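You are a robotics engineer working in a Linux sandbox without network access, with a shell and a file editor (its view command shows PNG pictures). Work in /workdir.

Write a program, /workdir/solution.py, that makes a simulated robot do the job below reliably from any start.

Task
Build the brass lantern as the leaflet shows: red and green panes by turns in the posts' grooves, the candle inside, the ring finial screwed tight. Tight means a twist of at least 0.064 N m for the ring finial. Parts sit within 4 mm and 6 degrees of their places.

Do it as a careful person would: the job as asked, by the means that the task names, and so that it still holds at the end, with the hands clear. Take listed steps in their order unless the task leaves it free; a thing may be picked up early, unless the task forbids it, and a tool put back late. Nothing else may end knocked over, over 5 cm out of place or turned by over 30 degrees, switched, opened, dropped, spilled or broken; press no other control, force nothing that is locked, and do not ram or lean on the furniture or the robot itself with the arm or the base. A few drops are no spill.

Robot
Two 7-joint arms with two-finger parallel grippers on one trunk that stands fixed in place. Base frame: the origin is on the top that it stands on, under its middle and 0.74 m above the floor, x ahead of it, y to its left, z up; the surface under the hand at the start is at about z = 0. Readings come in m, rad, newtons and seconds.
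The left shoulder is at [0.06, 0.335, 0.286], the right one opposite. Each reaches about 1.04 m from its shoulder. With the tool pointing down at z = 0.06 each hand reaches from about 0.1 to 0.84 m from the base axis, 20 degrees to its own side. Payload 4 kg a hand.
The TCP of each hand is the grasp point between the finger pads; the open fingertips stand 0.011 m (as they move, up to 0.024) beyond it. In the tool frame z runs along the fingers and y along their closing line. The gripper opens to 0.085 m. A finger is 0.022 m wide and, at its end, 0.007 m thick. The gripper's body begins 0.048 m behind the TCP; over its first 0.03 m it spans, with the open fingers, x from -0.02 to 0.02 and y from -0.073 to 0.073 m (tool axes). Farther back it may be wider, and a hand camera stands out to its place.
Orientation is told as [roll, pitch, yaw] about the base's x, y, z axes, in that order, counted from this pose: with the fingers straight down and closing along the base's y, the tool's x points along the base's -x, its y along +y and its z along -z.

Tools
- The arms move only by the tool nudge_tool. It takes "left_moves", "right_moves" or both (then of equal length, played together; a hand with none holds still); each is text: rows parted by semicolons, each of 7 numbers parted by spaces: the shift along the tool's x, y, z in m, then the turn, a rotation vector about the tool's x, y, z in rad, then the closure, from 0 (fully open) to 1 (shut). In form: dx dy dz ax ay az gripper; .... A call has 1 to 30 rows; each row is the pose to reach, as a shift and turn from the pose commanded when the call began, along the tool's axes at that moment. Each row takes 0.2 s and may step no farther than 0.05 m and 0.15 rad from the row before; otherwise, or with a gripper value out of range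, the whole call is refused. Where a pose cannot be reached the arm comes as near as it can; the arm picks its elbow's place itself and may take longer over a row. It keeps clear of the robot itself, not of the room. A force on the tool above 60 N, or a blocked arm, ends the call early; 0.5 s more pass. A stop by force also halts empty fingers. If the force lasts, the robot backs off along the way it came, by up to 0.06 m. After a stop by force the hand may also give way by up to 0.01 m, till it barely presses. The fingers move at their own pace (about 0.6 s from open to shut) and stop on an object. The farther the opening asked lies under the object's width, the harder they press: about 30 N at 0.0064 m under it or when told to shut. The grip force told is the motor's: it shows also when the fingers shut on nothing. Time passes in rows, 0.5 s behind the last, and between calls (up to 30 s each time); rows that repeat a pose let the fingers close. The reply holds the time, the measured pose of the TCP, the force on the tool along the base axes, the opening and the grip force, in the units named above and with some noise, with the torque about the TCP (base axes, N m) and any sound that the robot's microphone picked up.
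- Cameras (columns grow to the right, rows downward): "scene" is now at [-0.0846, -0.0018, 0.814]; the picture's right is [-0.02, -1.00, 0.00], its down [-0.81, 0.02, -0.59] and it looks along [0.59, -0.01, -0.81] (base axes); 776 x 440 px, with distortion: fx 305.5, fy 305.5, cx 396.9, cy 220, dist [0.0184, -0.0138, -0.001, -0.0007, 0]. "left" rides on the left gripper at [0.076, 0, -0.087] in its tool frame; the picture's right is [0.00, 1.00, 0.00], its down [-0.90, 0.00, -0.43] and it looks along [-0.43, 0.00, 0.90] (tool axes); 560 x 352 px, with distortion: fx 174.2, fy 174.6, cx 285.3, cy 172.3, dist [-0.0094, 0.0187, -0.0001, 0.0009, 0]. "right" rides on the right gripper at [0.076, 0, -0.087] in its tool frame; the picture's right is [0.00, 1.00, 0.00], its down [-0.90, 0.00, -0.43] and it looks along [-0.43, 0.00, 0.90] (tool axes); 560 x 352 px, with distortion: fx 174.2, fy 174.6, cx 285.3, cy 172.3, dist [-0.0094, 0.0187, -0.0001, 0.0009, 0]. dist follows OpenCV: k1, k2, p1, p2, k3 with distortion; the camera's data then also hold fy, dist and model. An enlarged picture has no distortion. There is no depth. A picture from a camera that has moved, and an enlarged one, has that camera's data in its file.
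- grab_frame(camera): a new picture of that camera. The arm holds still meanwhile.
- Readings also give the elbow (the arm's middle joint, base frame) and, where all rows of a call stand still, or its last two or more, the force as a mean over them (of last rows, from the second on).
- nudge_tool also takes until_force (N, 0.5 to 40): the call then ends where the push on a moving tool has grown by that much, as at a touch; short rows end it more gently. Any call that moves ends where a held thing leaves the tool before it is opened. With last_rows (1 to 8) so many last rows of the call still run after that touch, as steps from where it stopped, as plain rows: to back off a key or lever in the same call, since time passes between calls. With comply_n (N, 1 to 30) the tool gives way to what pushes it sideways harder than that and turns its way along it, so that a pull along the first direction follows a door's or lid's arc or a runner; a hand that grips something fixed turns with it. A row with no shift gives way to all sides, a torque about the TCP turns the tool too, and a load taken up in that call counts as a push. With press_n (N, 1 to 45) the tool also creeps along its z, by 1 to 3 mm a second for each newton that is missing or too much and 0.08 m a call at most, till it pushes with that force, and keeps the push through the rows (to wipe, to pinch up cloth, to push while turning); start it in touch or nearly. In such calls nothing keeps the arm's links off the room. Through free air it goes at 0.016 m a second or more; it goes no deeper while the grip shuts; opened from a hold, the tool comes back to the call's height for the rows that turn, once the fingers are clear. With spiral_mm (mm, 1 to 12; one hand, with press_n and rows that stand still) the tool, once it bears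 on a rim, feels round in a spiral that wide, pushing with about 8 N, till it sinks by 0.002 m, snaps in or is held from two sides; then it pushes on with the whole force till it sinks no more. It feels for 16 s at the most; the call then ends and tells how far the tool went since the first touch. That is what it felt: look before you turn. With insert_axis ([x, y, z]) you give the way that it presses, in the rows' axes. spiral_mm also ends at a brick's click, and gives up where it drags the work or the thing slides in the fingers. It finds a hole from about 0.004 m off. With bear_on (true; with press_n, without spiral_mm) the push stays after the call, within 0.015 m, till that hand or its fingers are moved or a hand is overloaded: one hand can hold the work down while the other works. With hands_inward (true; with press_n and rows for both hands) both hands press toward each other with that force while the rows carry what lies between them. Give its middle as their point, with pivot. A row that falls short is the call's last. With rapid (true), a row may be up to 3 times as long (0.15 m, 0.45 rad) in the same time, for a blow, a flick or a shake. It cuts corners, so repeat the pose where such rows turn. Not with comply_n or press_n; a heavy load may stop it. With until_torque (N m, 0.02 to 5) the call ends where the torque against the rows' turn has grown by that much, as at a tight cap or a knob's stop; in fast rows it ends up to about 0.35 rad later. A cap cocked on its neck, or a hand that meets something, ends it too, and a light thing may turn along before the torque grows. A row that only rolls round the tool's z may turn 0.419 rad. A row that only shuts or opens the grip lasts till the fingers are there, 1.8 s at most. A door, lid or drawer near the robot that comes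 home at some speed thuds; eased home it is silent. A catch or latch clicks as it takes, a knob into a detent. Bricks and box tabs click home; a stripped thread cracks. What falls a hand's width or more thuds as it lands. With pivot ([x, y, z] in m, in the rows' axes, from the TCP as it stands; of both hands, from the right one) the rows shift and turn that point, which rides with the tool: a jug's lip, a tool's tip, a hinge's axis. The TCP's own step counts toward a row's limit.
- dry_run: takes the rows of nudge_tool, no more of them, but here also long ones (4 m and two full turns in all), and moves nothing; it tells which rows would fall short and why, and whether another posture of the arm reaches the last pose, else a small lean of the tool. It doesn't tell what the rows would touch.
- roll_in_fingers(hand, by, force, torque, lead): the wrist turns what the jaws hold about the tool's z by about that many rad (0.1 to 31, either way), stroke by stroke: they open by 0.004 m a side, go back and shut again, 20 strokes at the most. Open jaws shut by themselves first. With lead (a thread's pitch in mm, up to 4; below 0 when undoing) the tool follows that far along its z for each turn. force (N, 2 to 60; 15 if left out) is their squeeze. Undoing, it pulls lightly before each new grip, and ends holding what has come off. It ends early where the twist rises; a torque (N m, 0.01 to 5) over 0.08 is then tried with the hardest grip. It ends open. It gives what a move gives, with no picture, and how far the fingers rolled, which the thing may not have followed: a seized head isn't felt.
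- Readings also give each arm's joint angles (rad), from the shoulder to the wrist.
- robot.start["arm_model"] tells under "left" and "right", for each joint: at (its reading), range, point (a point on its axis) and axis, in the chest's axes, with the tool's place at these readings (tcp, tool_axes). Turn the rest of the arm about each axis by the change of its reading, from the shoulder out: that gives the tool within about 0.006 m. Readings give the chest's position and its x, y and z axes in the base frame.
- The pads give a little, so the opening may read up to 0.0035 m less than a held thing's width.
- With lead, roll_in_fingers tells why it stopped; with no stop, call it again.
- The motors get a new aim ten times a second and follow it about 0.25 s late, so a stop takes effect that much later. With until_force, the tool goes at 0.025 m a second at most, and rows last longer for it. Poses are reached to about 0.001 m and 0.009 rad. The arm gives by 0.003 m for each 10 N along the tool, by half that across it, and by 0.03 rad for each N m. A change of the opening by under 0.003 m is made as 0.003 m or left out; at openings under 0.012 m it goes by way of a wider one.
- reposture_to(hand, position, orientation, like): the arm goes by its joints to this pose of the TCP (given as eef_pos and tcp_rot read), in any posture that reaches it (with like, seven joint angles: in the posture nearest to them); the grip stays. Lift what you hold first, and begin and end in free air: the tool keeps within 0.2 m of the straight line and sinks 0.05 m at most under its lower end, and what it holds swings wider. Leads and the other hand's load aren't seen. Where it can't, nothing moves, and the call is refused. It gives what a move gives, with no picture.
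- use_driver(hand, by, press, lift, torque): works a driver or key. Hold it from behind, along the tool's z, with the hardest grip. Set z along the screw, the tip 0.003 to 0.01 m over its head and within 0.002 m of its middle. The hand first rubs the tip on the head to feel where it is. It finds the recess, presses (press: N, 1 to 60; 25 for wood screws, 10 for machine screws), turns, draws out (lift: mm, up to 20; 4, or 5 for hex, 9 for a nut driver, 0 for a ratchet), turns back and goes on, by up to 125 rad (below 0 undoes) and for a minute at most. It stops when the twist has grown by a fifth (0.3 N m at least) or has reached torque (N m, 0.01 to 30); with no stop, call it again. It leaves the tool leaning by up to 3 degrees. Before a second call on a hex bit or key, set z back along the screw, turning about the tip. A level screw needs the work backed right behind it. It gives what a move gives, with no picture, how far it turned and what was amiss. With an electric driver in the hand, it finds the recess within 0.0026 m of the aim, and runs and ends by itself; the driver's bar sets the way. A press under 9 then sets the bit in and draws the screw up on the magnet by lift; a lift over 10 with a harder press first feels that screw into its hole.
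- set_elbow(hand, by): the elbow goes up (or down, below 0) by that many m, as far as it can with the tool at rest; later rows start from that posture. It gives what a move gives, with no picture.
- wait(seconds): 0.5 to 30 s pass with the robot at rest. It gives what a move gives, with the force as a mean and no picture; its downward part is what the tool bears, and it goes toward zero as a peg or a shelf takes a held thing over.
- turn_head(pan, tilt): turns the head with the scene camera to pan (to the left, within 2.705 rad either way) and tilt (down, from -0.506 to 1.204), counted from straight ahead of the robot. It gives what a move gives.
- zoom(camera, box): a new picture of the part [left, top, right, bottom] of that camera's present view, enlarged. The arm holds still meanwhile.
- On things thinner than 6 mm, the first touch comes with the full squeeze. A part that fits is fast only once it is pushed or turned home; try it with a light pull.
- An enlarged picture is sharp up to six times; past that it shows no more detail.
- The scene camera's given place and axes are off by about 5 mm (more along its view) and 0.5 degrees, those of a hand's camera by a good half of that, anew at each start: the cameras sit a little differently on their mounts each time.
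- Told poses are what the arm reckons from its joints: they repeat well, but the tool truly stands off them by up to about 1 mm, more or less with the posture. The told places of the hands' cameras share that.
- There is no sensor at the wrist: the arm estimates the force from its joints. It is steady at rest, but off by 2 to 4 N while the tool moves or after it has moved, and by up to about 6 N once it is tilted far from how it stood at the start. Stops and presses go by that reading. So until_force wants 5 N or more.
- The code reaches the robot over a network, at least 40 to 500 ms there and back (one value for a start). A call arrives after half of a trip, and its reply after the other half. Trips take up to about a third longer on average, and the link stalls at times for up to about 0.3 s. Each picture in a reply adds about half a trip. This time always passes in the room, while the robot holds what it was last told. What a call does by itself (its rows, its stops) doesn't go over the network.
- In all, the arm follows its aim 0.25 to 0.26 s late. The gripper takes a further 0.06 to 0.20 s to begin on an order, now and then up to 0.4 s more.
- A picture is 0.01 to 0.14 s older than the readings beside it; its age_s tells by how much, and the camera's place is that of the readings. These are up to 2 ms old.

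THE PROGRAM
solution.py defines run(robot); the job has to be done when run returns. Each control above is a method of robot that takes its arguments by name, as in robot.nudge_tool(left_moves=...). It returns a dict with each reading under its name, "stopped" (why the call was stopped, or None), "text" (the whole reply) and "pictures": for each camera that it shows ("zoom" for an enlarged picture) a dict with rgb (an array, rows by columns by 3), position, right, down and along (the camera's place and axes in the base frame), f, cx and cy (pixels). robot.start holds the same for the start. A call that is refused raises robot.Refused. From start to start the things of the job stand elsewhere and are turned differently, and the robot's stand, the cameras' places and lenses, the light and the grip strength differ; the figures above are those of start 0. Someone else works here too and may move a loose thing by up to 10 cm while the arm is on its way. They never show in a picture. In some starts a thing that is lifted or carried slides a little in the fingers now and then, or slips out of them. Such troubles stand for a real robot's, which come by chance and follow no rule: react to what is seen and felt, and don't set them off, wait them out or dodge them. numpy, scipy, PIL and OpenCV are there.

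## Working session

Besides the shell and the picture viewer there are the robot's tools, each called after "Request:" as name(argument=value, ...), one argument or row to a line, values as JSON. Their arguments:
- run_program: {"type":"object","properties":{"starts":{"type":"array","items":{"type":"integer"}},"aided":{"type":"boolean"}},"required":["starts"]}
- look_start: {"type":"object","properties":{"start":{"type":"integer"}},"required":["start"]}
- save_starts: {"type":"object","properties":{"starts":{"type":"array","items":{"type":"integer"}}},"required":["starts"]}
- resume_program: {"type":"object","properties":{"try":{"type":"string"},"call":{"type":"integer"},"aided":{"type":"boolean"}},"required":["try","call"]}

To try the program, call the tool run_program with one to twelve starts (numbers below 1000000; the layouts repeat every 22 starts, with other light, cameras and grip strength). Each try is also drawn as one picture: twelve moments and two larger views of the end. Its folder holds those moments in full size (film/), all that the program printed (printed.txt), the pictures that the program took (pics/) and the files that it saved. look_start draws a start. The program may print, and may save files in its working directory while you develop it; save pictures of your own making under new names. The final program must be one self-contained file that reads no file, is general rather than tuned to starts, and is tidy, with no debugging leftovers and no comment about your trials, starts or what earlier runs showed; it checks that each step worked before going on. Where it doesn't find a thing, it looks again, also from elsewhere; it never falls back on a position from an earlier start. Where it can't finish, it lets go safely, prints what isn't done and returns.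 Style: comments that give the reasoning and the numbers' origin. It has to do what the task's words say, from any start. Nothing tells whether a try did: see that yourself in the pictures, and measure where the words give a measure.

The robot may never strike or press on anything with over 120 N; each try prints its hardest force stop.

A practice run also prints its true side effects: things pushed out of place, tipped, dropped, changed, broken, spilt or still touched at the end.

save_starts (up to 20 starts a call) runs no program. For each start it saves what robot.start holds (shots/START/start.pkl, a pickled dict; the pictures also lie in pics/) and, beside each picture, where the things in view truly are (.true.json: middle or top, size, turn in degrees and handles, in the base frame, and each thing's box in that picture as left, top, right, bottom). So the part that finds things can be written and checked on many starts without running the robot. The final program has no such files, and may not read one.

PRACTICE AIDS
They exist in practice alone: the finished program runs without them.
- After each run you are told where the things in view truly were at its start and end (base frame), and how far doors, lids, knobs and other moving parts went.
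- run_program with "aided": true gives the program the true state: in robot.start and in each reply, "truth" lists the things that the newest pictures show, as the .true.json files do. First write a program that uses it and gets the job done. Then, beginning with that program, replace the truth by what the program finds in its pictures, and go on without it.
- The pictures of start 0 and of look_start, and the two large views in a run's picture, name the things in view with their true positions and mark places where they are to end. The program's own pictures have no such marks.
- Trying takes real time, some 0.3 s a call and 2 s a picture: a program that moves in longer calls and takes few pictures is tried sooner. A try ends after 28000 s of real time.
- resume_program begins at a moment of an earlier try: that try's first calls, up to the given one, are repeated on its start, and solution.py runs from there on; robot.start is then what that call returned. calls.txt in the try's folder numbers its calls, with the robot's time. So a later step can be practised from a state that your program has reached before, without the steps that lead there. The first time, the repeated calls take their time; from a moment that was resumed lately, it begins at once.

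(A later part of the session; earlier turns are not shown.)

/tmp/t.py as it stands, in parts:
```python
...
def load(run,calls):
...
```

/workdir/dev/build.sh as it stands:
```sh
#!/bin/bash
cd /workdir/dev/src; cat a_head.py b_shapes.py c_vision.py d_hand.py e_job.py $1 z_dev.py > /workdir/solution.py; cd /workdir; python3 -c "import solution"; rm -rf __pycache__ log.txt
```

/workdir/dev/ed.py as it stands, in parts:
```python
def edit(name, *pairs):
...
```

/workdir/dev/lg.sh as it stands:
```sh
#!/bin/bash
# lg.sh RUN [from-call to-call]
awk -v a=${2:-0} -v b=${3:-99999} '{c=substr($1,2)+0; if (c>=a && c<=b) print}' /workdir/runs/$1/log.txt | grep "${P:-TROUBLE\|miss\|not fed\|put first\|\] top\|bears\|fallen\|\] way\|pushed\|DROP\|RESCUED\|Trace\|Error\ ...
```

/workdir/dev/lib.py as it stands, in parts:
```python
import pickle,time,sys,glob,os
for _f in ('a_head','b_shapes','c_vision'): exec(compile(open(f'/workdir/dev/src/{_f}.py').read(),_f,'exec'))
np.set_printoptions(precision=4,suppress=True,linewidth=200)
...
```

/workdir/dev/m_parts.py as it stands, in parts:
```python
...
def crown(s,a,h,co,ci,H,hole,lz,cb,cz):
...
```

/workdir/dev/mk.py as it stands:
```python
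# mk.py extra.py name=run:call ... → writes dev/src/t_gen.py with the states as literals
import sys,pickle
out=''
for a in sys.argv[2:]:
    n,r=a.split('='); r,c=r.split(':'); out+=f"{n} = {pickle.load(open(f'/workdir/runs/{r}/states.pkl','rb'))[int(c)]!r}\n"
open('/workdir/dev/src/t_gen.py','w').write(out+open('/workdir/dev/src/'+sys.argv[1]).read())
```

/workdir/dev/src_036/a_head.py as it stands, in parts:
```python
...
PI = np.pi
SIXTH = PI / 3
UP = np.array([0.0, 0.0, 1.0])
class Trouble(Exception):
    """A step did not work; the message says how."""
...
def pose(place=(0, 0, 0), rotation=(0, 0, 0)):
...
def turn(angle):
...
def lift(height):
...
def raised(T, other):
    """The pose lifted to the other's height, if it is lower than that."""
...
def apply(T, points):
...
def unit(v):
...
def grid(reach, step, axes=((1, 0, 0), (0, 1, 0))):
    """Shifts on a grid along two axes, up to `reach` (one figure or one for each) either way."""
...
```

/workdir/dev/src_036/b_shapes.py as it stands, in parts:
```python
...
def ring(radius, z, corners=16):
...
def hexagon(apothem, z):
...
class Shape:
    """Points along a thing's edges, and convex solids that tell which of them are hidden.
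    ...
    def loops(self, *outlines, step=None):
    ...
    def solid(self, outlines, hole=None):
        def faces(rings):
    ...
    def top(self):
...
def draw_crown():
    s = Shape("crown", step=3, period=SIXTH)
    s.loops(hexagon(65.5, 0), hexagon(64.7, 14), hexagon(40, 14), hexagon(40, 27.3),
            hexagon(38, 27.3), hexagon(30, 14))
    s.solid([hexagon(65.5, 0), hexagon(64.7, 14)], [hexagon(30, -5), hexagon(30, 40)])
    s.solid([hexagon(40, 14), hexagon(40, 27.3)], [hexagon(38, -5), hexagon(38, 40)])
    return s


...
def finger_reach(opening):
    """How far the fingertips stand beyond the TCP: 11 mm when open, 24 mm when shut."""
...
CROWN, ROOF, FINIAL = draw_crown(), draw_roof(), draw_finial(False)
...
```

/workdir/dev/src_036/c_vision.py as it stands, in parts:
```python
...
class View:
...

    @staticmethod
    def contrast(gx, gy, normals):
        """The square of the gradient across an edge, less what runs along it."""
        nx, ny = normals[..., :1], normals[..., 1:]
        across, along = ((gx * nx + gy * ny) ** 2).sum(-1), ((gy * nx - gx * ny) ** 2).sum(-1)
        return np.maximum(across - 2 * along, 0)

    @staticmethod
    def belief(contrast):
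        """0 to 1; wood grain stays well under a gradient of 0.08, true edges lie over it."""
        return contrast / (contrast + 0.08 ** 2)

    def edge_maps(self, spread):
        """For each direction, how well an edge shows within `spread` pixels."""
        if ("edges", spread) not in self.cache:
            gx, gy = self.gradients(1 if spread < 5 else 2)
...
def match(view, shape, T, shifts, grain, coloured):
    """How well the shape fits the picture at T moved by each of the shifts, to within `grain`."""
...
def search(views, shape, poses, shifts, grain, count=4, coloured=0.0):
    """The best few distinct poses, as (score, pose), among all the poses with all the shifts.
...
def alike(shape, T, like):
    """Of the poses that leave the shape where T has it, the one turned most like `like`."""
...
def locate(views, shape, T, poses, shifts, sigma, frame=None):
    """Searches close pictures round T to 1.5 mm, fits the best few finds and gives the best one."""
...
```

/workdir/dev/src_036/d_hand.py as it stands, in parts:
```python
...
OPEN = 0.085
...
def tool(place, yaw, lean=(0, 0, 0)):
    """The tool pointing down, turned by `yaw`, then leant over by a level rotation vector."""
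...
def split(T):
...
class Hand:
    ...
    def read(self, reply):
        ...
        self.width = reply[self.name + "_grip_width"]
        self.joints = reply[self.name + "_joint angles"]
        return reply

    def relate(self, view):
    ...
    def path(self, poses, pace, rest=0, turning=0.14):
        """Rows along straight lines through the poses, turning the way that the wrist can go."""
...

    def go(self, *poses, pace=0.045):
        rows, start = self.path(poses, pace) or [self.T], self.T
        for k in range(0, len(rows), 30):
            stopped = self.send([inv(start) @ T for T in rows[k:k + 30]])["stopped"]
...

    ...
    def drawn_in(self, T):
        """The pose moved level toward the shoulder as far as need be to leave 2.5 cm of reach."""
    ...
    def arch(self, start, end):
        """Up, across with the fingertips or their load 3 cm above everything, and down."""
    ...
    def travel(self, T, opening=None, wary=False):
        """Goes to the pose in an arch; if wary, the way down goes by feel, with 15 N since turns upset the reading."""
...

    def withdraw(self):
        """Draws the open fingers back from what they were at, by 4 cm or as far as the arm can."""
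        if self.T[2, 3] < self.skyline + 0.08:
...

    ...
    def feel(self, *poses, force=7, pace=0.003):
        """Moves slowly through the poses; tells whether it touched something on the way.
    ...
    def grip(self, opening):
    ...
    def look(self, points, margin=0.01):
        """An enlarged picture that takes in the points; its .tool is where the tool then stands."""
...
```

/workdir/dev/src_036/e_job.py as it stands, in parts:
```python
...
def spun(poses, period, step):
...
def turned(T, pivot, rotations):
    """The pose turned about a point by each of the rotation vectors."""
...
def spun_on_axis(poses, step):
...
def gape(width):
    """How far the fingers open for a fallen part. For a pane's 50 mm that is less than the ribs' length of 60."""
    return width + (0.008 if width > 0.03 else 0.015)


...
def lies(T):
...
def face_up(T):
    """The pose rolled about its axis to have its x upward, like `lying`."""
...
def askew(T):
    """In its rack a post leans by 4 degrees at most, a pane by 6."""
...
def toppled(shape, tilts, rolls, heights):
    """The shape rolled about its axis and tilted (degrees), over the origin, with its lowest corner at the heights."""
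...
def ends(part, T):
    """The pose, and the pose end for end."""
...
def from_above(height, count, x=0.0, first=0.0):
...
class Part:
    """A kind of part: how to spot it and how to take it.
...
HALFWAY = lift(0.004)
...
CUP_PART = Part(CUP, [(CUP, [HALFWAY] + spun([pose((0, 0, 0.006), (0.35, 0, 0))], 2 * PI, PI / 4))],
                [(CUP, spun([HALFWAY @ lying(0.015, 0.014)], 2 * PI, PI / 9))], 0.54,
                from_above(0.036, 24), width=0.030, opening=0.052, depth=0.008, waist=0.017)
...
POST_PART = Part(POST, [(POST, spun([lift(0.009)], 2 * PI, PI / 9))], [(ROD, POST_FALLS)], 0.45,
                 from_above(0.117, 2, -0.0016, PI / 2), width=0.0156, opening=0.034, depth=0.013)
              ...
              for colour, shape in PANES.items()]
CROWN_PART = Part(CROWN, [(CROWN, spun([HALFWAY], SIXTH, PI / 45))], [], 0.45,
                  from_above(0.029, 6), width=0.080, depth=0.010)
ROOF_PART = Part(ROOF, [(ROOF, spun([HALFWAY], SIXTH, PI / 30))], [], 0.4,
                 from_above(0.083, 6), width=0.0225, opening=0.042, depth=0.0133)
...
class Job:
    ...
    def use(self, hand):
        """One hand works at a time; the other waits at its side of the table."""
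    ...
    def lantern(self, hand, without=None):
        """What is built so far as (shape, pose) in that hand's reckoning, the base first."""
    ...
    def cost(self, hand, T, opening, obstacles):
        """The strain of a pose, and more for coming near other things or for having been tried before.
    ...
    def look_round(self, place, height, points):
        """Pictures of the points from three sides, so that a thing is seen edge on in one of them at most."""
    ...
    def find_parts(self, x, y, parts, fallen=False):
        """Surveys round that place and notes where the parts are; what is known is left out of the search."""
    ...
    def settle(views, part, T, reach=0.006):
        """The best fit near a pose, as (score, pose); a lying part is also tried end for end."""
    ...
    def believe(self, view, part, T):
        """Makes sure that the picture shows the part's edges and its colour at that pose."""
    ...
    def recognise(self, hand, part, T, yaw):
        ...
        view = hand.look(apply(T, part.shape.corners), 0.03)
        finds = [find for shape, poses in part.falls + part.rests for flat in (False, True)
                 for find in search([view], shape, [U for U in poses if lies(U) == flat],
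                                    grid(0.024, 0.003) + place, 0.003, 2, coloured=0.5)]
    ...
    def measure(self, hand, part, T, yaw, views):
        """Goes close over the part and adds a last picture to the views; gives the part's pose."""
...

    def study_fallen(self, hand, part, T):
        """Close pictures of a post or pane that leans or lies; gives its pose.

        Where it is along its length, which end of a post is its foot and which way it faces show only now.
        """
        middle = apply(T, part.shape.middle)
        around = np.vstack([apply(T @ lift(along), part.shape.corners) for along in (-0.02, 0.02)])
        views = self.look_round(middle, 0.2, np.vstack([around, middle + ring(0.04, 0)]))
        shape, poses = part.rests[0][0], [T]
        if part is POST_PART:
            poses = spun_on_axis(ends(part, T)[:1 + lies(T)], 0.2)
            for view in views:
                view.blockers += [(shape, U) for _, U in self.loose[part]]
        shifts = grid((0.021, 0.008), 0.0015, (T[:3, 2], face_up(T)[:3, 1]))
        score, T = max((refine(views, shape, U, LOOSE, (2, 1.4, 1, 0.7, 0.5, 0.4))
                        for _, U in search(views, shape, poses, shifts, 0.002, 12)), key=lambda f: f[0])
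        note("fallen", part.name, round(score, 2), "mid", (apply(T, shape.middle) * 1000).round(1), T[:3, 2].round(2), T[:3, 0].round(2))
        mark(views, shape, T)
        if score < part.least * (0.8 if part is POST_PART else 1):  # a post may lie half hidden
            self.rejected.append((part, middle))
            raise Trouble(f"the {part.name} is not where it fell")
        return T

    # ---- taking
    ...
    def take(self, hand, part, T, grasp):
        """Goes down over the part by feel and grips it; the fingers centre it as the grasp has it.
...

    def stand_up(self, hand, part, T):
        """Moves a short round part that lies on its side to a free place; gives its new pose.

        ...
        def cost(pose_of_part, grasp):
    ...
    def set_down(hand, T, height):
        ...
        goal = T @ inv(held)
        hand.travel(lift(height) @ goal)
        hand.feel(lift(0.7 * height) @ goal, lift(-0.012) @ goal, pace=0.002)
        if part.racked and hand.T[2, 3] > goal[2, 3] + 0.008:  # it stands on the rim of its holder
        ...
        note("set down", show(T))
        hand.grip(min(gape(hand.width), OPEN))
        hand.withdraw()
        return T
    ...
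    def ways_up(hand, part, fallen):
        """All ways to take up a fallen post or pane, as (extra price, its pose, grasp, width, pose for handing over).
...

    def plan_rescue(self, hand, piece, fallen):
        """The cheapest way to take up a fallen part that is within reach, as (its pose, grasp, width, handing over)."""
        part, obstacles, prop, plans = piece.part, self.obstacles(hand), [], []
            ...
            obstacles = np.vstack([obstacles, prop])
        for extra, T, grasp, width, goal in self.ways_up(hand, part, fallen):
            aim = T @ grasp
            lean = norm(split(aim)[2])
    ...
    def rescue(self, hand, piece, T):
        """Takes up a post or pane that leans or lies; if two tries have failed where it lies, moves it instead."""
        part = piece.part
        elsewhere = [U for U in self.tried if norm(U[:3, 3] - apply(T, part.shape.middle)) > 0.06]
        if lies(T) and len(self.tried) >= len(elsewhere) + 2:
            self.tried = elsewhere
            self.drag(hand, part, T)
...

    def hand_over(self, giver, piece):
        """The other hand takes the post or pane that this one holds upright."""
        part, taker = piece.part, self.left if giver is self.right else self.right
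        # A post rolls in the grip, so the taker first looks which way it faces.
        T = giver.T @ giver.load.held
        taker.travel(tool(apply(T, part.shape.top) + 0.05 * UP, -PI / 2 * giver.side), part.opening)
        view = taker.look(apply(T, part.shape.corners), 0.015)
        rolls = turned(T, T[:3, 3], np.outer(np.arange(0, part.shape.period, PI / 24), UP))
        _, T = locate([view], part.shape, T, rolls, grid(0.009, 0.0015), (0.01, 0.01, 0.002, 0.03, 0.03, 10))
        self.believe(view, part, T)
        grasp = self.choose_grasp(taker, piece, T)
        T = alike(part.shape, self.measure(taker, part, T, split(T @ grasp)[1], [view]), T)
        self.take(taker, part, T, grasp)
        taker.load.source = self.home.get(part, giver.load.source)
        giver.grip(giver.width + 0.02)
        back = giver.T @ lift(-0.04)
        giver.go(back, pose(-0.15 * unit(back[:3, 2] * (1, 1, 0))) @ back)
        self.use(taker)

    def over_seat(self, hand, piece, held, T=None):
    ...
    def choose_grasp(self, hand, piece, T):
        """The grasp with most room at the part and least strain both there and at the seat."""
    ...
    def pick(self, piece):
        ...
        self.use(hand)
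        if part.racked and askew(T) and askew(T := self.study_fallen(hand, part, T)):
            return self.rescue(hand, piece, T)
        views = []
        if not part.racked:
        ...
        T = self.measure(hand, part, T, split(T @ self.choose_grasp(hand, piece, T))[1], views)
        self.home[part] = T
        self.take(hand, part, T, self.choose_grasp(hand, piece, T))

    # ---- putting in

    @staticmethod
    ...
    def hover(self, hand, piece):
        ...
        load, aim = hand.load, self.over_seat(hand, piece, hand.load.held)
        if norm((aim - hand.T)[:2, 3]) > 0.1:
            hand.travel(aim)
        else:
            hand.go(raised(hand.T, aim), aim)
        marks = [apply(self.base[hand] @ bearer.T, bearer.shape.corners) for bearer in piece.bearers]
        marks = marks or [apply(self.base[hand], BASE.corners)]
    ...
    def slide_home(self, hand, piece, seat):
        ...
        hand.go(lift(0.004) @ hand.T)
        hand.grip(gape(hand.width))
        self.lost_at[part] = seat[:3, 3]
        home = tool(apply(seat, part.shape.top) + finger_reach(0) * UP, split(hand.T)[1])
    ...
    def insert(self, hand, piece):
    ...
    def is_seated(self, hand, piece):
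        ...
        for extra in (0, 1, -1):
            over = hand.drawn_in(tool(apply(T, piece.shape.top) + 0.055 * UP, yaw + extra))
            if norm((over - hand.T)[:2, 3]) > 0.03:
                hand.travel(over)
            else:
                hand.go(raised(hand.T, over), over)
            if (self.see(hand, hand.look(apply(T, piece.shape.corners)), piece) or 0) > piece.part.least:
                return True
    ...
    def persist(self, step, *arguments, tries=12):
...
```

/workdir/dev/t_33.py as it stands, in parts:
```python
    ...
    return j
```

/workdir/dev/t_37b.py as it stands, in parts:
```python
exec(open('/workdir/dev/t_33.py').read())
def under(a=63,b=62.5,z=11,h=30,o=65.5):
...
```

View /workdir/view/a.png

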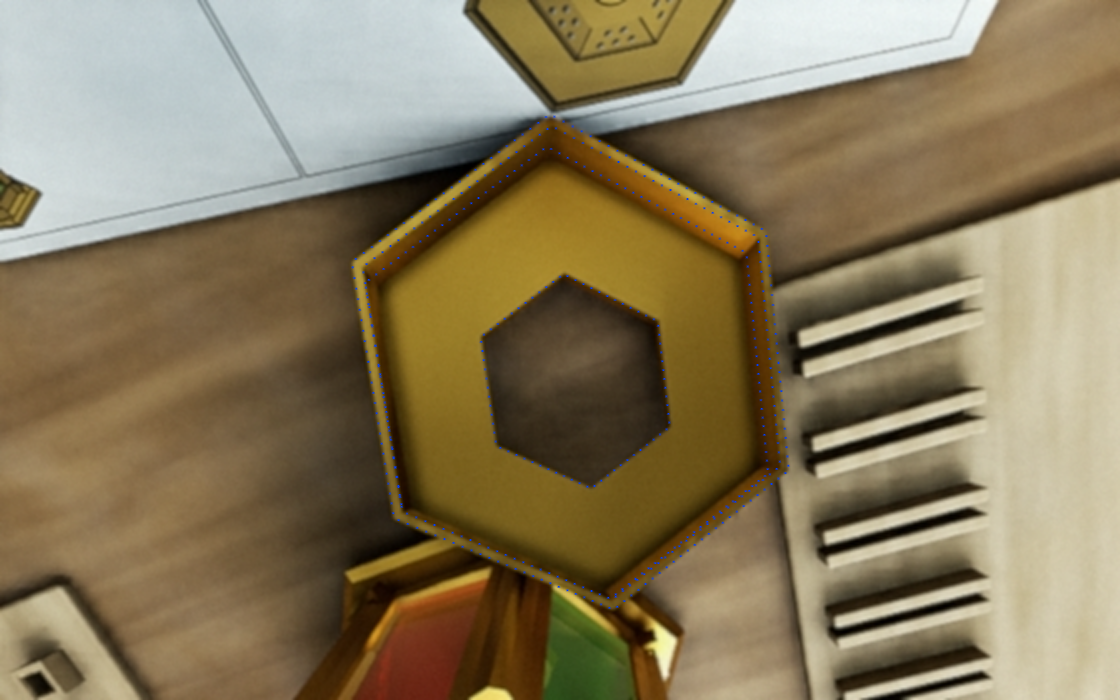

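```bash
cd /workdir; cat > /tmp/e1.py <<'EOF'
import sys; sys.path.insert(0,'/workdir/dev'); from ed import edit
edit('d_hand',
'''        self.joints = reply[self.name + "_joint angles"]
''','''        self.joints = reply[self.name + "_joint angles"]
        self.force = reply[self.name + "_ft_force"]
''',
'''    def withdraw(self):
''','''    def hop(self, T, near):
        """Goes to the pose by the short way if that is no farther than `near` across, else in an arch."""
        if norm((T - self.T)[:2, 3]) > near:
            self.travel(T)
        else:
            self.go(raised(self.T, T), T)

    def withdraw(self):
''')
edit('e_job',
'''        if norm((aim - hand.T)[:2, 3]) > 0.1:
            hand.travel(aim)
        else:
            hand.go(raised(hand.T, aim), aim)
''','''        hand.hop(aim, 0.1)
''',
'''            over = hand.drawn_in(tool(apply(T, piece.shape.top) + 0.055 * UP, yaw + extra))
            if norm((over - hand.T)[:2, 3]) > 0.03:
                hand.travel(over)
            else:
                hand.go(raised(hand.T, over), over)
''','''            hand.hop(hand.drawn_in(tool(apply(T, piece.shape.top) + 0.055 * UP, yaw + extra)), 0.03)
''',
'''        hand.travel(lift(height) @ goal)
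        hand.feel(lift(0.7''','''        hand.hop(lift(height) @ goal, 0.005 * part.racked)
        hand.feel(lift(0.7''',
'''        self.home[part] = T
        self.take(hand, part, T, self.choose_grasp(hand, piece, T))
''','''        self.home[part] = T
        self.take(hand, part, T, self.choose_grasp(hand, piece, T))
        if part.racked:
            self.draw_out(hand)
''',
'''    def stand_up(self, hand, part, T):
''','''    @staticmethod
    def draw_out(hand):
        """Draws a post or pane out of its rack and weighs it, since it may bind there and take the tray along.

        The part weighs under 1 N, the tray's end about 5. The hand sinks a little at the last, as it
        did before the grip, so that the friction in its joints is the same in both readings.
        """
        before = hand.force[2]
        hand.go(*(hand.T @ lift(-height) for height in (0.036, 0.036, 0.03)), pace=0.04, rest=1)
        note("weight", round(before - hand.force[2], 1), hand.load.part.name)
        if before - hand.force[2] > 3.5:
            raise Trouble(f"the {hand.load.part.name} binds in its rack")

    def stand_up(self, hand, part, T):
''')
edit('d_hand','''    def go(self, *poses, pace=0.045):
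        rows, start = self.path(poses, pace) or [self.T], self.T
''','''    def go(self, *poses, pace=0.045, rest=0):
        rows, start = self.path(poses, pace, rest) or [self.T], self.T
''')
edit('e_job','''        hand.go(*(hand.T @ lift(-height) for height in (0.036, 0.036, 0.03)), pace=0.04, rest=1)
''','''        hand.go(hand.T @ lift(-0.036), hand.T @ lift(-0.03), rest=1)
''')
edit('b_shapes','''    s = Shape("crown", step=3, period=SIXTH)
    s.loops(hexagon(65.5, 0), hexagon(64.7, 14), hexagon(40, 14), hexagon(40, 27.3),
            hexagon(38, 27.3), hexagon(30, 14))
    s.solid([hexagon(65.5, 0), hexagon(64.7, 14)], [hexagon(30, -5), hexagon(30, 40)])
''','''    """A plate with a skirt below it and a collar on top."""
    s = Shape("crown", step=3, period=SIXTH)
    s.loops(hexagon(65.5, 0), hexagon(64.7, 14), hexagon(40, 14), hexagon(40, 27.3), hexagon(38, 27.3),
            hexagon(30, 14), hexagon(63, 0), hexagon(63, 11))
    s.solid([hexagon(65.5, 0), hexagon(64.7, 14)], [hexagon(63, -5), hexagon(63, 40)])
    s.solid([hexagon(64.7, 11), hexagon(64.7, 14)], [hexagon(30, -5), hexagon(30, 40)])
''')
EOF
python3 /tmp/e1.py; grep -n "def draw_candle" -B14 dev/src/b_shapes.py | head -30; grep -n "def draw_mouth" -A8 dev/src/b_shapes.py
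```

```text
134-    s.circle(12.1, 28.3)
135-    s.circle(15, 0.5)
136-    s.barrel(15, 1, 28)
137-    s.solid([ring(15, 0), ring(15, 28.3)])
138-    return s
139-
140-
141-def draw_mouth():
142-    """The cup's inner rim, which alone tells its top from its foot."""
143-    s = Shape("cup", step=1, period=0)
144-    s.circle(12.1, 28.3)
145-    return s
146-
147-
148:def draw_candle():
141:def draw_mouth():
142-    """The cup's inner rim, which alone tells its top from its foot."""
143-    s = Shape("cup", step=1, period=0)
144-    s.circle(12.1, 28.3)
145-    return s
146-
147-
148-def draw_candle():
149-    s = Shape("candle", "wax", step=1.5, period=0)
```

```bash
cd /workdir; python3 - <<'EOF'
import re,glob,numpy as np
for f in sorted(glob.glob('runs/0[23]*/log.txt')):
    L=open(f).read().split('\n')
    if any('DROP' in l for l in L): continue
    for i,l in enumerate(L):
        m=re.search(r'TROUBLE the (.*) slipped',l)
        if not m: continue
        j=max([k for k in range(i) if 'gripped' in L[k]] or [0])
        pos=lambda k:np.array([float(x) for x in re.search(r'nudge . \[(.*?)\]',L[k]).group(1).split()])
        N=[k for k in range(max(j-1,0),i) if 'nudge' in L[k]]
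        t=lambda k:int(re.match(r'\[\d+ (\d+)',L[k]).group(1))
        print(f.split('/')[1],m.group(1),'calls',len(N)-1,'dt',t(N[-1])-t(N[0]),'moved',((pos(N[-1])-pos(N[0]))*1000).round())
EOF
```

```text
025_start48 crown calls 1 dt 2 moved [  1.  -0. 132.]
026_start74 red pane calls 1 dt 1 moved [ -0.   1. 143.]
026_start74 red pane calls 1 dt 2 moved [ -1.   0. 153.]
026_start74 red pane calls 7 dt 30 moved [ -51. -151.  234.]
026_start78 post calls 1 dt 1 moved [  0.   0. 132.]
026_start78 green pane calls 1 dt 1 moved [ -1.   1. 130.]
026_start79 finial calls 1 dt 2 moved [  1.  -1. 146.]
026_start79 cup calls 1 dt 2 moved [  0.  11. 155.]
026_start81 green pane calls 1 dt 2 moved [  1.  -0. 134.]
032_start57 roof calls 1 dt 2 moved [  1.  -1. 130.]
032_start74 post calls 1 dt 1 moved [  0.  -0. 142.]
032_start79 post calls 1 dt 1 moved [ -0.   1. 132.]
033_start118 post calls 1 dt 2 moved [  9.  47. 152.]
033_start120 crown calls 1 dt 1 moved [ -1.  -0. 133.]
035_start139 green pane calls 1 dt 1 moved [ -0.   1. 125.]
035_start144 green pane calls 1 dt 2 moved [  0.  -6. 151.]
035_start147 post calls 1 dt 2 moved [ -9.  44. 151.]
035_start151 post calls 1 dt 1 moved [ -2.   0. 143.]
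035_start151 green pane calls 1 dt 1 moved [ -0.  -1. 142.]
035_start151 green pane calls 1 dt 1 moved [ -1.   0. 144.]
035_start151 crown calls 1 dt 3 moved [ -30. -126.  163.]
037_start155 finial calls 1 dt 2 moved [ -0.   1. 116.]
037_start155 roof calls 1 dt 2 moved [ -0.   0. 147.]
037_start156 post calls 1 dt 2 moved [ -1.  -0. 141.]
037_start156 green pane calls 1 dt 2 moved [  0.  -0. 121.]
037_start156 green pane calls 1 dt 1 moved [ -0.   0. 144.]
037_start156 crown calls 1 dt 2 moved [  4. -20. 163.]
037_start157 green pane calls 1 dt 2 moved [  0.  -0. 131.]
037_start157 finial calls 1 dt 2 moved [ -0.  -1. 164.]
037_start159 post calls 1 dt 2 moved [ -0.   1. 142.]
037_start159 crown calls 1 dt 2 moved [   2. -243.  163.]
037_start160 finial calls 1 dt 2 moved [ -1.  -0. 114.]
037_start160 post calls 1 dt 1 moved [ -1.   0. 141.]
037_start160 red pane calls 1 dt 1 moved [ -0.   1. 133.]
037_start163 finial calls 1 dt 2 moved [  1.   1. 147.]
037_start164 post calls 1 dt 1 moved [  0.   0. 123.]
037_start164 post calls 1 dt 2 moved [  0.  -1. 113.]
037_start164 green pane calls 1 dt 1 moved [ -0.   0. 134.]
037_start165 red pane calls 1 dt 2 moved [  0.   0. 133.]
037_start165 red pane calls 1 dt 1 moved [  0.   0. 124.]
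```

```bash
cd /workdir; grep -c "DROP roof" runs/*/log.txt | grep -v ":0" | tr '\n' ' '; echo; grep -c "DROP crown" runs/*/log.txt | grep -v ":0" | tr '\n' ' '; echo; for f in $(grep -l "DROP roof\|DROP crown\|DROP cup" runs/*/log.txt); do echo "$f: $(grep -o "DROP \(roof\|crown\|cup\)\|RESCUED \(roof\|crown\|cup\) attempt [0-9]*" $f | sed 's/RESCUED/ok/; s/attempt //' | tr '\n' ';')"; done
```

```text
runs/030_start1/log.txt:2 runs/030_start12/log.txt:2 runs/030_start6/log.txt:2 runs/030_start9/log.txt:2 
runs/030_start1/log.txt:1 runs/030_start12/log.txt:1 runs/030_start6/log.txt:1 runs/030_start9/log.txt:1 
runs/030_start1/log.txt: DROP cup;ok cup 1;DROP roof;ok roof 1;DROP crown;ok crown 1;DROP cup;ok cup 1;DROP roof;ok roof 1;
runs/030_start12/log.txt: DROP cup;ok cup 1;DROP roof;ok roof 1;DROP crown;ok crown 1;DROP cup;ok cup 1;DROP roof;ok roof 1;
runs/030_start6/log.txt: DROP cup;ok cup 1;DROP roof;ok roof 1;DROP crown;ok crown 1;DROP cup;ok cup 1;DROP roof;ok roof 1;
runs/030_start9/log.txt: DROP cup;ok cup 1;DROP roof;ok roof 1;DROP crown;ok crown 1;DROP cup;DROP roof;ok roof 1;
```

```bash
cd /workdir; cat > /tmp/e2.py <<'EOF'
import sys; sys.path.insert(0,'/workdir/dev'); from ed import edit
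edit('e_job',
'''    return width + (0.008 if width > 0.03 else 0.015)
''','''    return min(width + (0.008 if width > 0.03 else 0.015), OPEN)
''',
'''        hand.grip(min(gape(hand.width), OPEN))
''','''        hand.grip(gape(hand.width))
''',
'''CROWN_PART = Part(CROWN, [(CROWN, spun([HALFWAY], SIXTH, PI / 45))], [], 0.45,
                  from_above(0.029, 6), width=0.080, depth=0.010)
''','''# A falling crown that clips something may come to lean on it, either way up.
CROWN_FALLS = (spun(toppled(CROWN, (15, 30, 150, 165), (0, 20, 40), [0.004]), 2 * PI, PI / 12)
               + spun(toppled(CROWN, [180], [0], [0.004]), SIXTH, PI / 45))
CROWN_PART = Part(CROWN, [(CROWN, spun([HALFWAY], SIXTH, PI / 45))], [(CROWN, CROWN_FALLS)], 0.45,
                  from_above(0.029, 6), width=0.080, depth=0.010)
''',
'''        finds = [find for shape, poses in part.falls + part.rests for flat in (False, True)
''','''        finds = [find for shape, poses in part.falls * (part is CUP_PART) + part.rests for flat in (False, True)
''',
'''    def study_fallen(self, hand, part, T):
        """Close pictures of a post or pane that leans or lies; gives its pose.

        Where it is along its length, which end of a post is its foot and which way it faces show only now.
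        """
        middle = apply(T, part.shape.middle)
        around = np.vstack([apply(T @ lift(along), part.shape.corners) for along in (-0.02, 0.02)])
        views = self.look_round(middle, 0.2, np.vstack([around, middle + ring(0.04, 0)]))
        shape, poses = part.rests[0][0], [T]
        if part is POST_PART:
            poses = spun_on_axis(ends(part, T)[:1 + lies(T)], 0.2)
            for view in views:
                view.blockers += [(shape, U) for _, U in self.loose[part]]
        shifts = grid((0.021, 0.008), 0.0015, (T[:3, 2], face_up(T)[:3, 1]))
''','''    def study_fallen(self, hand, part, T):
        """Close pictures of a post, pane or crown that may lean or lie; gives its pose.

        Where it is along its length, which end of a post is its foot and which way it faces show only
        now; so does which way up the crown is, and how it leans.
        """
        middle = apply(T, part.shape.middle)
        around = np.vstack([apply(T @ lift(along), part.shape.corners) for along in (-0.02, 0.02)])
        views = self.look_round(middle, 0.2, np.vstack([around, middle + ring(0.04 if part.racked else 0.1, 0)]))
        shape, poses = part.rests[0][0], [T]
        shifts = grid((0.021, 0.008), 0.0015, (T[:3, 2], face_up(T)[:3, 1]))
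        if part is POST_PART:
            poses = spun_on_axis(ends(part, T)[:1 + lies(T)], 0.2)
            for view in views:
                view.blockers += [(shape, U) for _, U in self.loose[part]]
        elif part is CROWN_PART:
            for view in views:
                view.blockers += self.lantern(hand)
            finds = search(views, shape, part.rests[0][1] + CROWN_FALLS, grid(0.027, 0.003) + middle * (1, 1, 0), 0.003, 2)
            poses = [lift(h) @ V for _, U in finds for V in turned(U, apply(U, shape.middle), grid(0.22, 0.07))
                     for h in (-0.004, 0, 0.004)]
            shifts = grid(0.006, 0.002)
''',
'''    def plan_rescue(self, hand, piece, fallen):
''','''    @staticmethod
    def crown_ways_up(hand, part, fallen):
        """The same for the crown. Upside down, it is pinched by its skirt and held on edge for the other hand."""
        if not lies(fallen):
            yield from ((0, fallen, grasp, part.width, None) for grasp in part.grasps)
            return
        for side, spin, roll in product(range(6), (0, PI), range(12)):
            grasp = turn((side + 0.5) * SIXTH) @ pose((0.0643, 0, 0.01 - finger_reach(0))) @ turn(spin + PI / 2)
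            on_edge = pose((0.47, 0, 0.28), (PI / 2 * hand.side, 0, 0)) @ turn(roll * PI / 6)
            yield 0, fallen, grasp, 0.0025, on_edge

    def plan_rescue(self, hand, piece, fallen):
''',
'''in self.ways_up(hand, part, fallen):
''','''in (self.ways_up if part.racked else self.crown_ways_up)(hand, part, fallen):
''',
'''        """Takes up a post or pane that leans or lies; if two tries have failed where it lies, moves it instead."""
''','''        """Takes up a part that leans or lies; a post or pane is moved instead if two tries have failed there."""
''',
'''        if lies(T) and len(self.tried) >= len(elsewhere) + 2:
''','''        if part.racked and lies(T) and len(self.tried) >= len(elsewhere) + 2:
''',
'''    def hand_over(self, giver, piece):
        """The other hand takes the post or pane that this one holds upright."""
        part, taker = piece.part, self.left if giver is self.right else self.right
        # A post rolls in the grip, so the taker first looks which way it faces.
        T = giver.T @ giver.load.held
        taker.travel(tool(apply(T, part.shape.top) + 0.05 * UP, -PI / 2 * giver.side), part.opening)
        view = taker.look(apply(T, part.shape.corners), 0.015)
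        rolls = turned(T, T[:3, 3], np.outer(np.arange(0, part.shape.period, PI / 24), UP))
        _, T = locate([view], part.shape, T, rolls, grid(0.009, 0.0015), (0.01, 0.01, 0.002, 0.03, 0.03, 10))
        self.believe(view, part, T)
        grasp = self.choose_grasp(taker, piece, T)
        T = alike(part.shape, self.measure(taker, part, T, split(T @ grasp)[1], [view]), T)
        self.take(taker, part, T, grasp)
''','''    def meet_upright(self, hand, piece, T):
        """Measures a post or pane that the other hand holds, in whose grip a post rolls; gives pose and grasp."""
        part = piece.part
        hand.travel(tool(apply(T, part.shape.top) + 0.05 * UP, PI / 2 * hand.side), part.opening)
        view = hand.look(apply(T, part.shape.corners), 0.015)
        rolls = turned(T, T[:3, 3], np.outer(np.arange(0, part.shape.period, PI / 24), UP))
        _, T = locate([view], part.shape, T, rolls, grid(0.009, 0.0015), (0.01, 0.01, 0.002, 0.03, 0.03, 10))
        self.believe(view, part, T)
        grasp = self.choose_grasp(hand, piece, T)
        return alike(part.shape, self.measure(hand, part, T, split(T @ grasp)[1], [view]), T), grasp

    def meet_on_edge(self, hand, piece, T):
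        """The same for the crown. The tool swings level 13 cm before it, as the camera stands out by 11."""
        part, obstacles, views = piece.part, self.obstacles(hand), []
        grasp = min(part.grasps, key=lambda grasp: self.cost(hand, T @ grasp, part.opening, obstacles))
        hand.opening = part.opening
        for move, distance in ((hand.travel, 0.13), (hand.go, 0.05)):
            move(T @ grasp @ lift(-distance))
            views.append(hand.look(apply(T, part.shape.corners), 0.015))
        T = alike(part.shape, self.settle(views, part, T, 0.009)[1], T)
        self.believe(views[-1], part, T)
        return T, grasp

    def hand_over(self, giver, piece):
        """The other hand takes over what this one holds, by one of its usual grasps."""
        part, taker = piece.part, self.left if giver is self.right else self.right
        meet = self.meet_upright if part.racked else self.meet_on_edge
        self.take(taker, part, *meet(taker, piece, giver.T @ giver.load.held))
''',
'''        giver.go(back, pose(-0.15 * unit(back[:3, 2] * (1, 1, 0))) @ back)
        self.use(taker)
''','''        giver.go(back, pose(-0.15 * unit(back[:3, 2] * (1, 1, 0))) @ back)
        self.use(taker).go(tool(*split(taker.T)[:2]))
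''',
'''        if part.racked and askew(T) and askew(T := self.study_fallen(hand, part, T)):
            return self.rescue(hand, piece, T)
''','''        fallen = askew(T) if part.racked else part is CROWN_PART and self.attempt
        if fallen and askew(T := self.study_fallen(hand, part, T)):
            return self.rescue(hand, piece, T)
''')
EOF
python3 /tmp/e2.py; python3 - <<'EOF'
import pickle
S=pickle.load(open('/workdir/runs/037_start159/states.pkl','rb')); print(sorted(S))
EOF
P='.' W=150 dev/lg.sh 037_start159 322 335 | cut -c1-150 | grep -v "see p\|see r\|see g" | head -20
cat > dev/src/t_y.py <<'EOF'

def run(robot):
    j = restore(robot, S); j.loose[CROWN_PART] = []; j.lost_at[CROWN_PART] = np.array([0.45, 0.084, 0.18]); j.astray = j.pieces[14]
    j.trouble = Trouble("x")
    def first():
        if j.attempt == 0: raise Trouble("first")
        j.place_next()
    try: j.persist(first, tries=4)
    except Trouble as e: print("GAVE UP", e)
    print(j.report())
EOF
```

```text
[64, 78, 125, 137, 149, 163, 175, 187, 199, 228, 242, 256, 270, 288, 302, 316, 327, 334, 351, 368, 385, 402, 419, 436, 453, 470, 487]
[322 724]    . nudge l [0.448  0.3267 0.0355] F [0.7, 1.0, 0.6] M [-0.21, 0.16, 0.0] w 0.0852 q7 0.696  
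[323 726]    . nudge l [0.4483 0.3266 0.0358] F [-0.4, 0.1, 2.1] M [-0.13, -0.11, -0.04] w 0.08 q7 0.703  
[323 726] gripped 0.08 [446.6 327.2  35.8] y-52.3 t174.6
[324 728]    . nudge l [0.4506 0.0838 0.1988] F [-0.3, 1.2, 0.7] M [-0.17, -0.08, -0.06] w 0.0 q7 -0.119 stopped in row 10 (left hand): the held thing
[324 728] TROUBLE the crown slipped out of the fingers
[325 730]    . nudge l [0.451  0.0843 0.239 ] F [0.7, 1.1, 1.0] M [-0.3, -0.01, -0.12] w 0.0 q7 -0.098  
[326 731]    . nudge l [ 0.4636 -0.0274  0.2298] F [0.8, 2.1, -0.1] M [-0.35, 0.08, 0.04] w 0.0852 q7 -0.815  
[327 731] see base 0.49 top [-0.5  0.1  0. ] [ 0.  -0.   0.3]
[327 731] see cup 0.66 top [ 1.1  0.1 -0.6] [ 0.3  0.3 -0. ]
[327 731] see candle 0.85 top [ 0.6 -0.   1.2] [0.1 0.2 0. ]
[327 731] STATE crown
[328 735]    . nudge l [0.4915 0.0243 0.33  ] F [0.6, 0.7, 0.8] M [-0.15, 0.02, -0.03] w 0.0852 q7 -0.689  
[330 738]    . nudge l [0.4418 0.1427 0.3302] F [-0.5, 1.6, 0.8] M [-0.29, -0.15, -0.09] w 0.0852 q7 -0.503  
[331 738] survey crown [(0.56, '[410.   45.4   4. ] y40.0 t0.0')]
[332 746]    . nudge l [0.4869 0.0187 0.1892] F [0.5, 1.6, 0.5] M [-0.26, 0.02, -0.01] w 0.0848 q7 2.386  
[333 746] believe crown 0.27 tint 1.0 [416.8  44.6   7.7] y47.3 t4.6 [ 0.08 -0.03  1.  ]
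[333 746] TROUBLE the crown is not where it was seen
[334 748]    . nudge l [0.4868 0.0186 0.2293] F [0.3, 1.8, 0.6] M [-0.27, 0.02, 0.02] w 0.0848 q7 2.424  
[334 748] STATE crown
[335 754]    . nudge l [ 0.4918 -0.0152  0.3304] F [0.2, 1.2, 1.6] M [-0.31, -0.01, -0.02] w 0.0852 q7 -0.74  
```

```bash
cd /workdir; sed -i 's/    j.trouble = Trouble("x")//' dev/src/t_y.py; python3 dev/mk.py t_y.py S=037_start159:327 && dev/build.sh t_gen.py; cat > dev/t_37c.py <<'EOF'
exec(open('/workdir/dev/t_33.py').read())
j=from_state('037_start159',16); j.busy=j.left
for p in j.pieces[:14]: p.done=True
for calls in ((329,331),(387,389),(397,399)):
    vs=load('037_start159',calls); j.survey=lambda x,y:(vs,grid((0.2,0.24),0.003)+(x,y,0)); t=time.time(); j.find_parts(0.47,0.084,[CROWN_PART],True); print(round(time.time()-t,1))
vs=load('037_start159',(401,389,399)); j.look_round=lambda *a:vs; t=time.time()
T=j.study_fallen(j.left,CROWN_PART,pose((0.41,0.045,0.004))); print(show(T),round(time.time()-t,1)); t=time.time()
j.plan_rescue(j.left,j.pieces[14],T); print(round(time.time()-t,1))
EOF
python3 dev/t_37c.py
```

```text
    survey crown [(0.66, '[415.6  45.9  42.3] y165.0 t165.0')]Traceback (most recent call last):
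  File "/workdir/dev/t_37c.py", line 5, in <module>
    vs=load('037_start159',calls); j.survey=lambda x,y:(vs,grid((0.2,0.24),0.003)+(x,y,0)); t=time.time(); j.find_parts(0.47,0.084,[CROWN_PART],True); print(round(time.time()-t,1))
                                                                                                           ~~~~~~~~~~~~^^^^^^^^^^^^^^^^^^^^^^^^^^^^^^
  File "<string>", line 1204, in find_parts
AttributeError: 'Job' object has no attribute 'lost_at'
```

```bash
cd /workdir; sed -i 's/^j=from_state(.037_start159.,16); j.busy=j.left/&; j.lost_at={}/' dev/t_37c.py; python3 dev/t_37c.py
```

```text
    survey crown [(0.66, '[415.6  45.9  42.3] y165.0 t165.0')]
23.2
    survey crown [(0.67, '[413.1  48.4  51.2] y105.9 t150.0')]
21.5
    survey crown [(0.67, '[416.1  54.4  51.2] y105.9 t150.0'), (0.54, '[401.  45.   4.] y36.0 t0.0')]
23.5
    fallen crown 0.55 mid [417.1  44.5  26.8] [ 0.26 -0.24 -0.94] [-0.93  0.19 -0.31]
[413.6  47.8  39.5] y168.4 t159.3 34.4
    way 6.28 0.0025 [350.   31.3  41.3] y-75.0 t159.3 held [  0.  -64.3  14. ] y120.0 t0.0 end [502.2  14.  335.7] y-0.0 t90.0 True
0.7
```

```bash
cd /workdir; python3 - <<'EOF'
import json,glob
for f in sorted(glob.glob('shots/*/pics/*scene.true.json'))[:2]:
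    d=json.load(open(f)); d=d if isinstance(d,list) else d.get('things',d)
    print(f,sorted(set(x['name'] for x in d)))
EOF
cat > dev/t_37d.py <<'EOF'
exec(open('/workdir/dev/t_33.py').read())
S={p['call']:p for p in pickle.load(open('/workdir/runs/037_start159/shots.pkl','rb'))}
print([ (c,p['position'].round(2).tolist(),round(p['f'])) for c,p in S.items() if p['position'][0]<0.45 and p['position'][2]>0.25 and c<330][:30])
EOF
python3 dev/t_37d.py; ls runs/037_start159/film | head -20
```

```text
shots/0/pics/000_scene.true.json ['candle cup', 'green pane', 'grooved post', 'lantern base', 'lantern candle', 'lantern crown', 'red pane']
shots/1/pics/000_scene.true.json ['candle cup', 'green pane', 'grooved post', 'lantern base', 'lantern candle', 'lantern crown', 'red pane']
[(163, [0.39, -0.16, 0.37], 356), (201, [0.4, -0.26, 0.29], 735), (205, [0.32, -0.11, 0.29], 710), (249, [0.42, -0.0, 0.34], 394), (256, [0.43, -0.02, 0.27], 654), (318, [0.44, 0.33, 0.28], 345)]
00_0s.png
01_43s.png
02_72s.png
03_129s.png
04_193s.png
05_244s.png
06_366s.png
07_457s.png
08_641s.png
09_889s.png
10_989s.png
11_1119s.png
```

```bash
cd /workdir; cat > /tmp/e3.py <<'EOF'
import sys; sys.path.insert(0,'/workdir/dev'); from ed import edit
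edit('e_job',
'''        return np.vstack([apply(T, np.vstack([shape.points[::3], shape.corners])) for shape, T in things])
''','''        return np.vstack([apply(T, np.vstack([shape.points[::3], shape.corners])) for shape, T in things] + [EASEL])
''',
'''# How far a thing may be from where it is thought to be''','''# The leaflet faces the parts. Its foot is 0.33 m ahead at most, and it leans toward the robot by 30 degrees.
EASEL = grid((0.25, 0.11), 0.012, ((0, 1, 0), (-0.5, 0, 0.866))) + (0.275, 0, 0.095)

# How far a thing may be from where it is thought to be''',
'''        """A place counts less for each time that a closer look found nothing there.

        The leaflet's stand reaches to 0.33 m ahead of the robot, so a weak find there is one of its drawings.
        """
''','''        """A place counts less for each time that a closer look found nothing there, and where the leaflet stands."""
''')
EOF
python3 /tmp/e3.py; sed -i 's/^for calls in .*/for calls in ():/' dev/t_37c.py; python3 dev/t_37c.py;  python3 dev/mk.py t_y.py S=037_start159:327 && dev/build.sh t_gen.py
```

```text
    fallen crown 0.55 mid [417.1  44.5  26.8] [ 0.26 -0.24 -0.94] [-0.93  0.19 -0.31]
[413.6  47.8  39.5] y168.4 t159.3 37.0
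    way 0.95 0.0025 [470.1  71.1  64. ] y-75.0 t159.3 held [-0.  64.3 14. ] y120.0 t0.0 end [525.7  14.  247.8] y0.0 t90.0 True
0.9
```

Request:
resume_program(
  try="037_start159",
  call=327,
)

```text
start 159: the program ran to its end; ended at 913 s after 61 calls; force stops 0; side effects: none; picture: runs/039_start159/film.png
truly, at the start (base frame, m): lantern base middle [0.525, -0.027, 0.013], turned 30.0 degrees; grooved post middle [0.451, -0.31, 0.067], turned 0.0 degrees; grooved post middle [0.451, -0.257, 0.067], turned 0.0 degrees; grooved post middle [0.451, -0.204, 0.067], turned 0.0 degrees; grooved post middle [0.507, -0.31, 0.067], turned 0.0 degrees; grooved post middle [0.507, -0.257, 0.067], turned 0.0 degrees; grooved post middle [0.507, -0.204, 0.067], turned 0.0 degrees; red pane middle [0.613, 0.136, 0.058], turned 86.0 degrees; green pane middle [0.543, 0.141, 0.058], turned 86.0 degrees; red pane middle [0.578, 0.139, 0.058], turned 86.0 degrees; green pane middle [0.473, 0.145, 0.058], turned 86.0 degrees; red pane middle [0.438, 0.147, 0.058], turned 86.0 degrees; green pane middle [0.508, 0.143, 0.058], turned 86.0 degrees; candle cup middle [0.651, -0.378, 0.019], turned -81.0 degrees; lantern candle middle [0.68, -0.299, 0.01], turned 90.0 degrees; lantern crown middle [0.45, 0.325, 0.02], turned -172.0 degrees
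truly, at the end (base frame, m): lantern base middle [0.525, -0.027, 0.013], turned 30.0 degrees; grooved post middle [0.577, 0.002, 0.071], turned 30.0 degrees; grooved post middle [0.525, 0.033, 0.071], turned 91.0 degrees; grooved post middle [0.472, -0.057, 0.071], turned -151.0 degrees; grooved post middle [0.576, -0.058, 0.071], turned -32.0 degrees; grooved post middle [0.473, 0.003, 0.071], turned 149.0 degrees; grooved post middle [0.524, -0.087, 0.071], turned -91.0 degrees; red pane middle [0.551, -0.074, 0.076], turned 30.0 degrees; green pane middle [0.578, -0.028, 0.076], turned 88.0 degrees; red pane middle [0.471, -0.026, 0.076], turned 88.0 degrees; green pane middle [0.499, 0.019, 0.076], turned 29.0 degrees; red pane middle [0.552, 0.019, 0.076], turned 150.0 degrees; green pane middle [0.497, -0.074, 0.076], turned 149.0 degrees; candle cup middle [0.525, -0.026, 0.026], turned -74.0 degrees; lantern candle middle [0.525, -0.026, 0.049], turned -72.0 degrees; lantern crown middle [0.524, -0.027, 0.134], turned 89.0 degrees
Trouble: first.
Trouble: the crown is not where it was seen.
Trouble: the crown slipped out of the fingers.
Not done. Not in place: 1 x roof, 1 x finial.
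```

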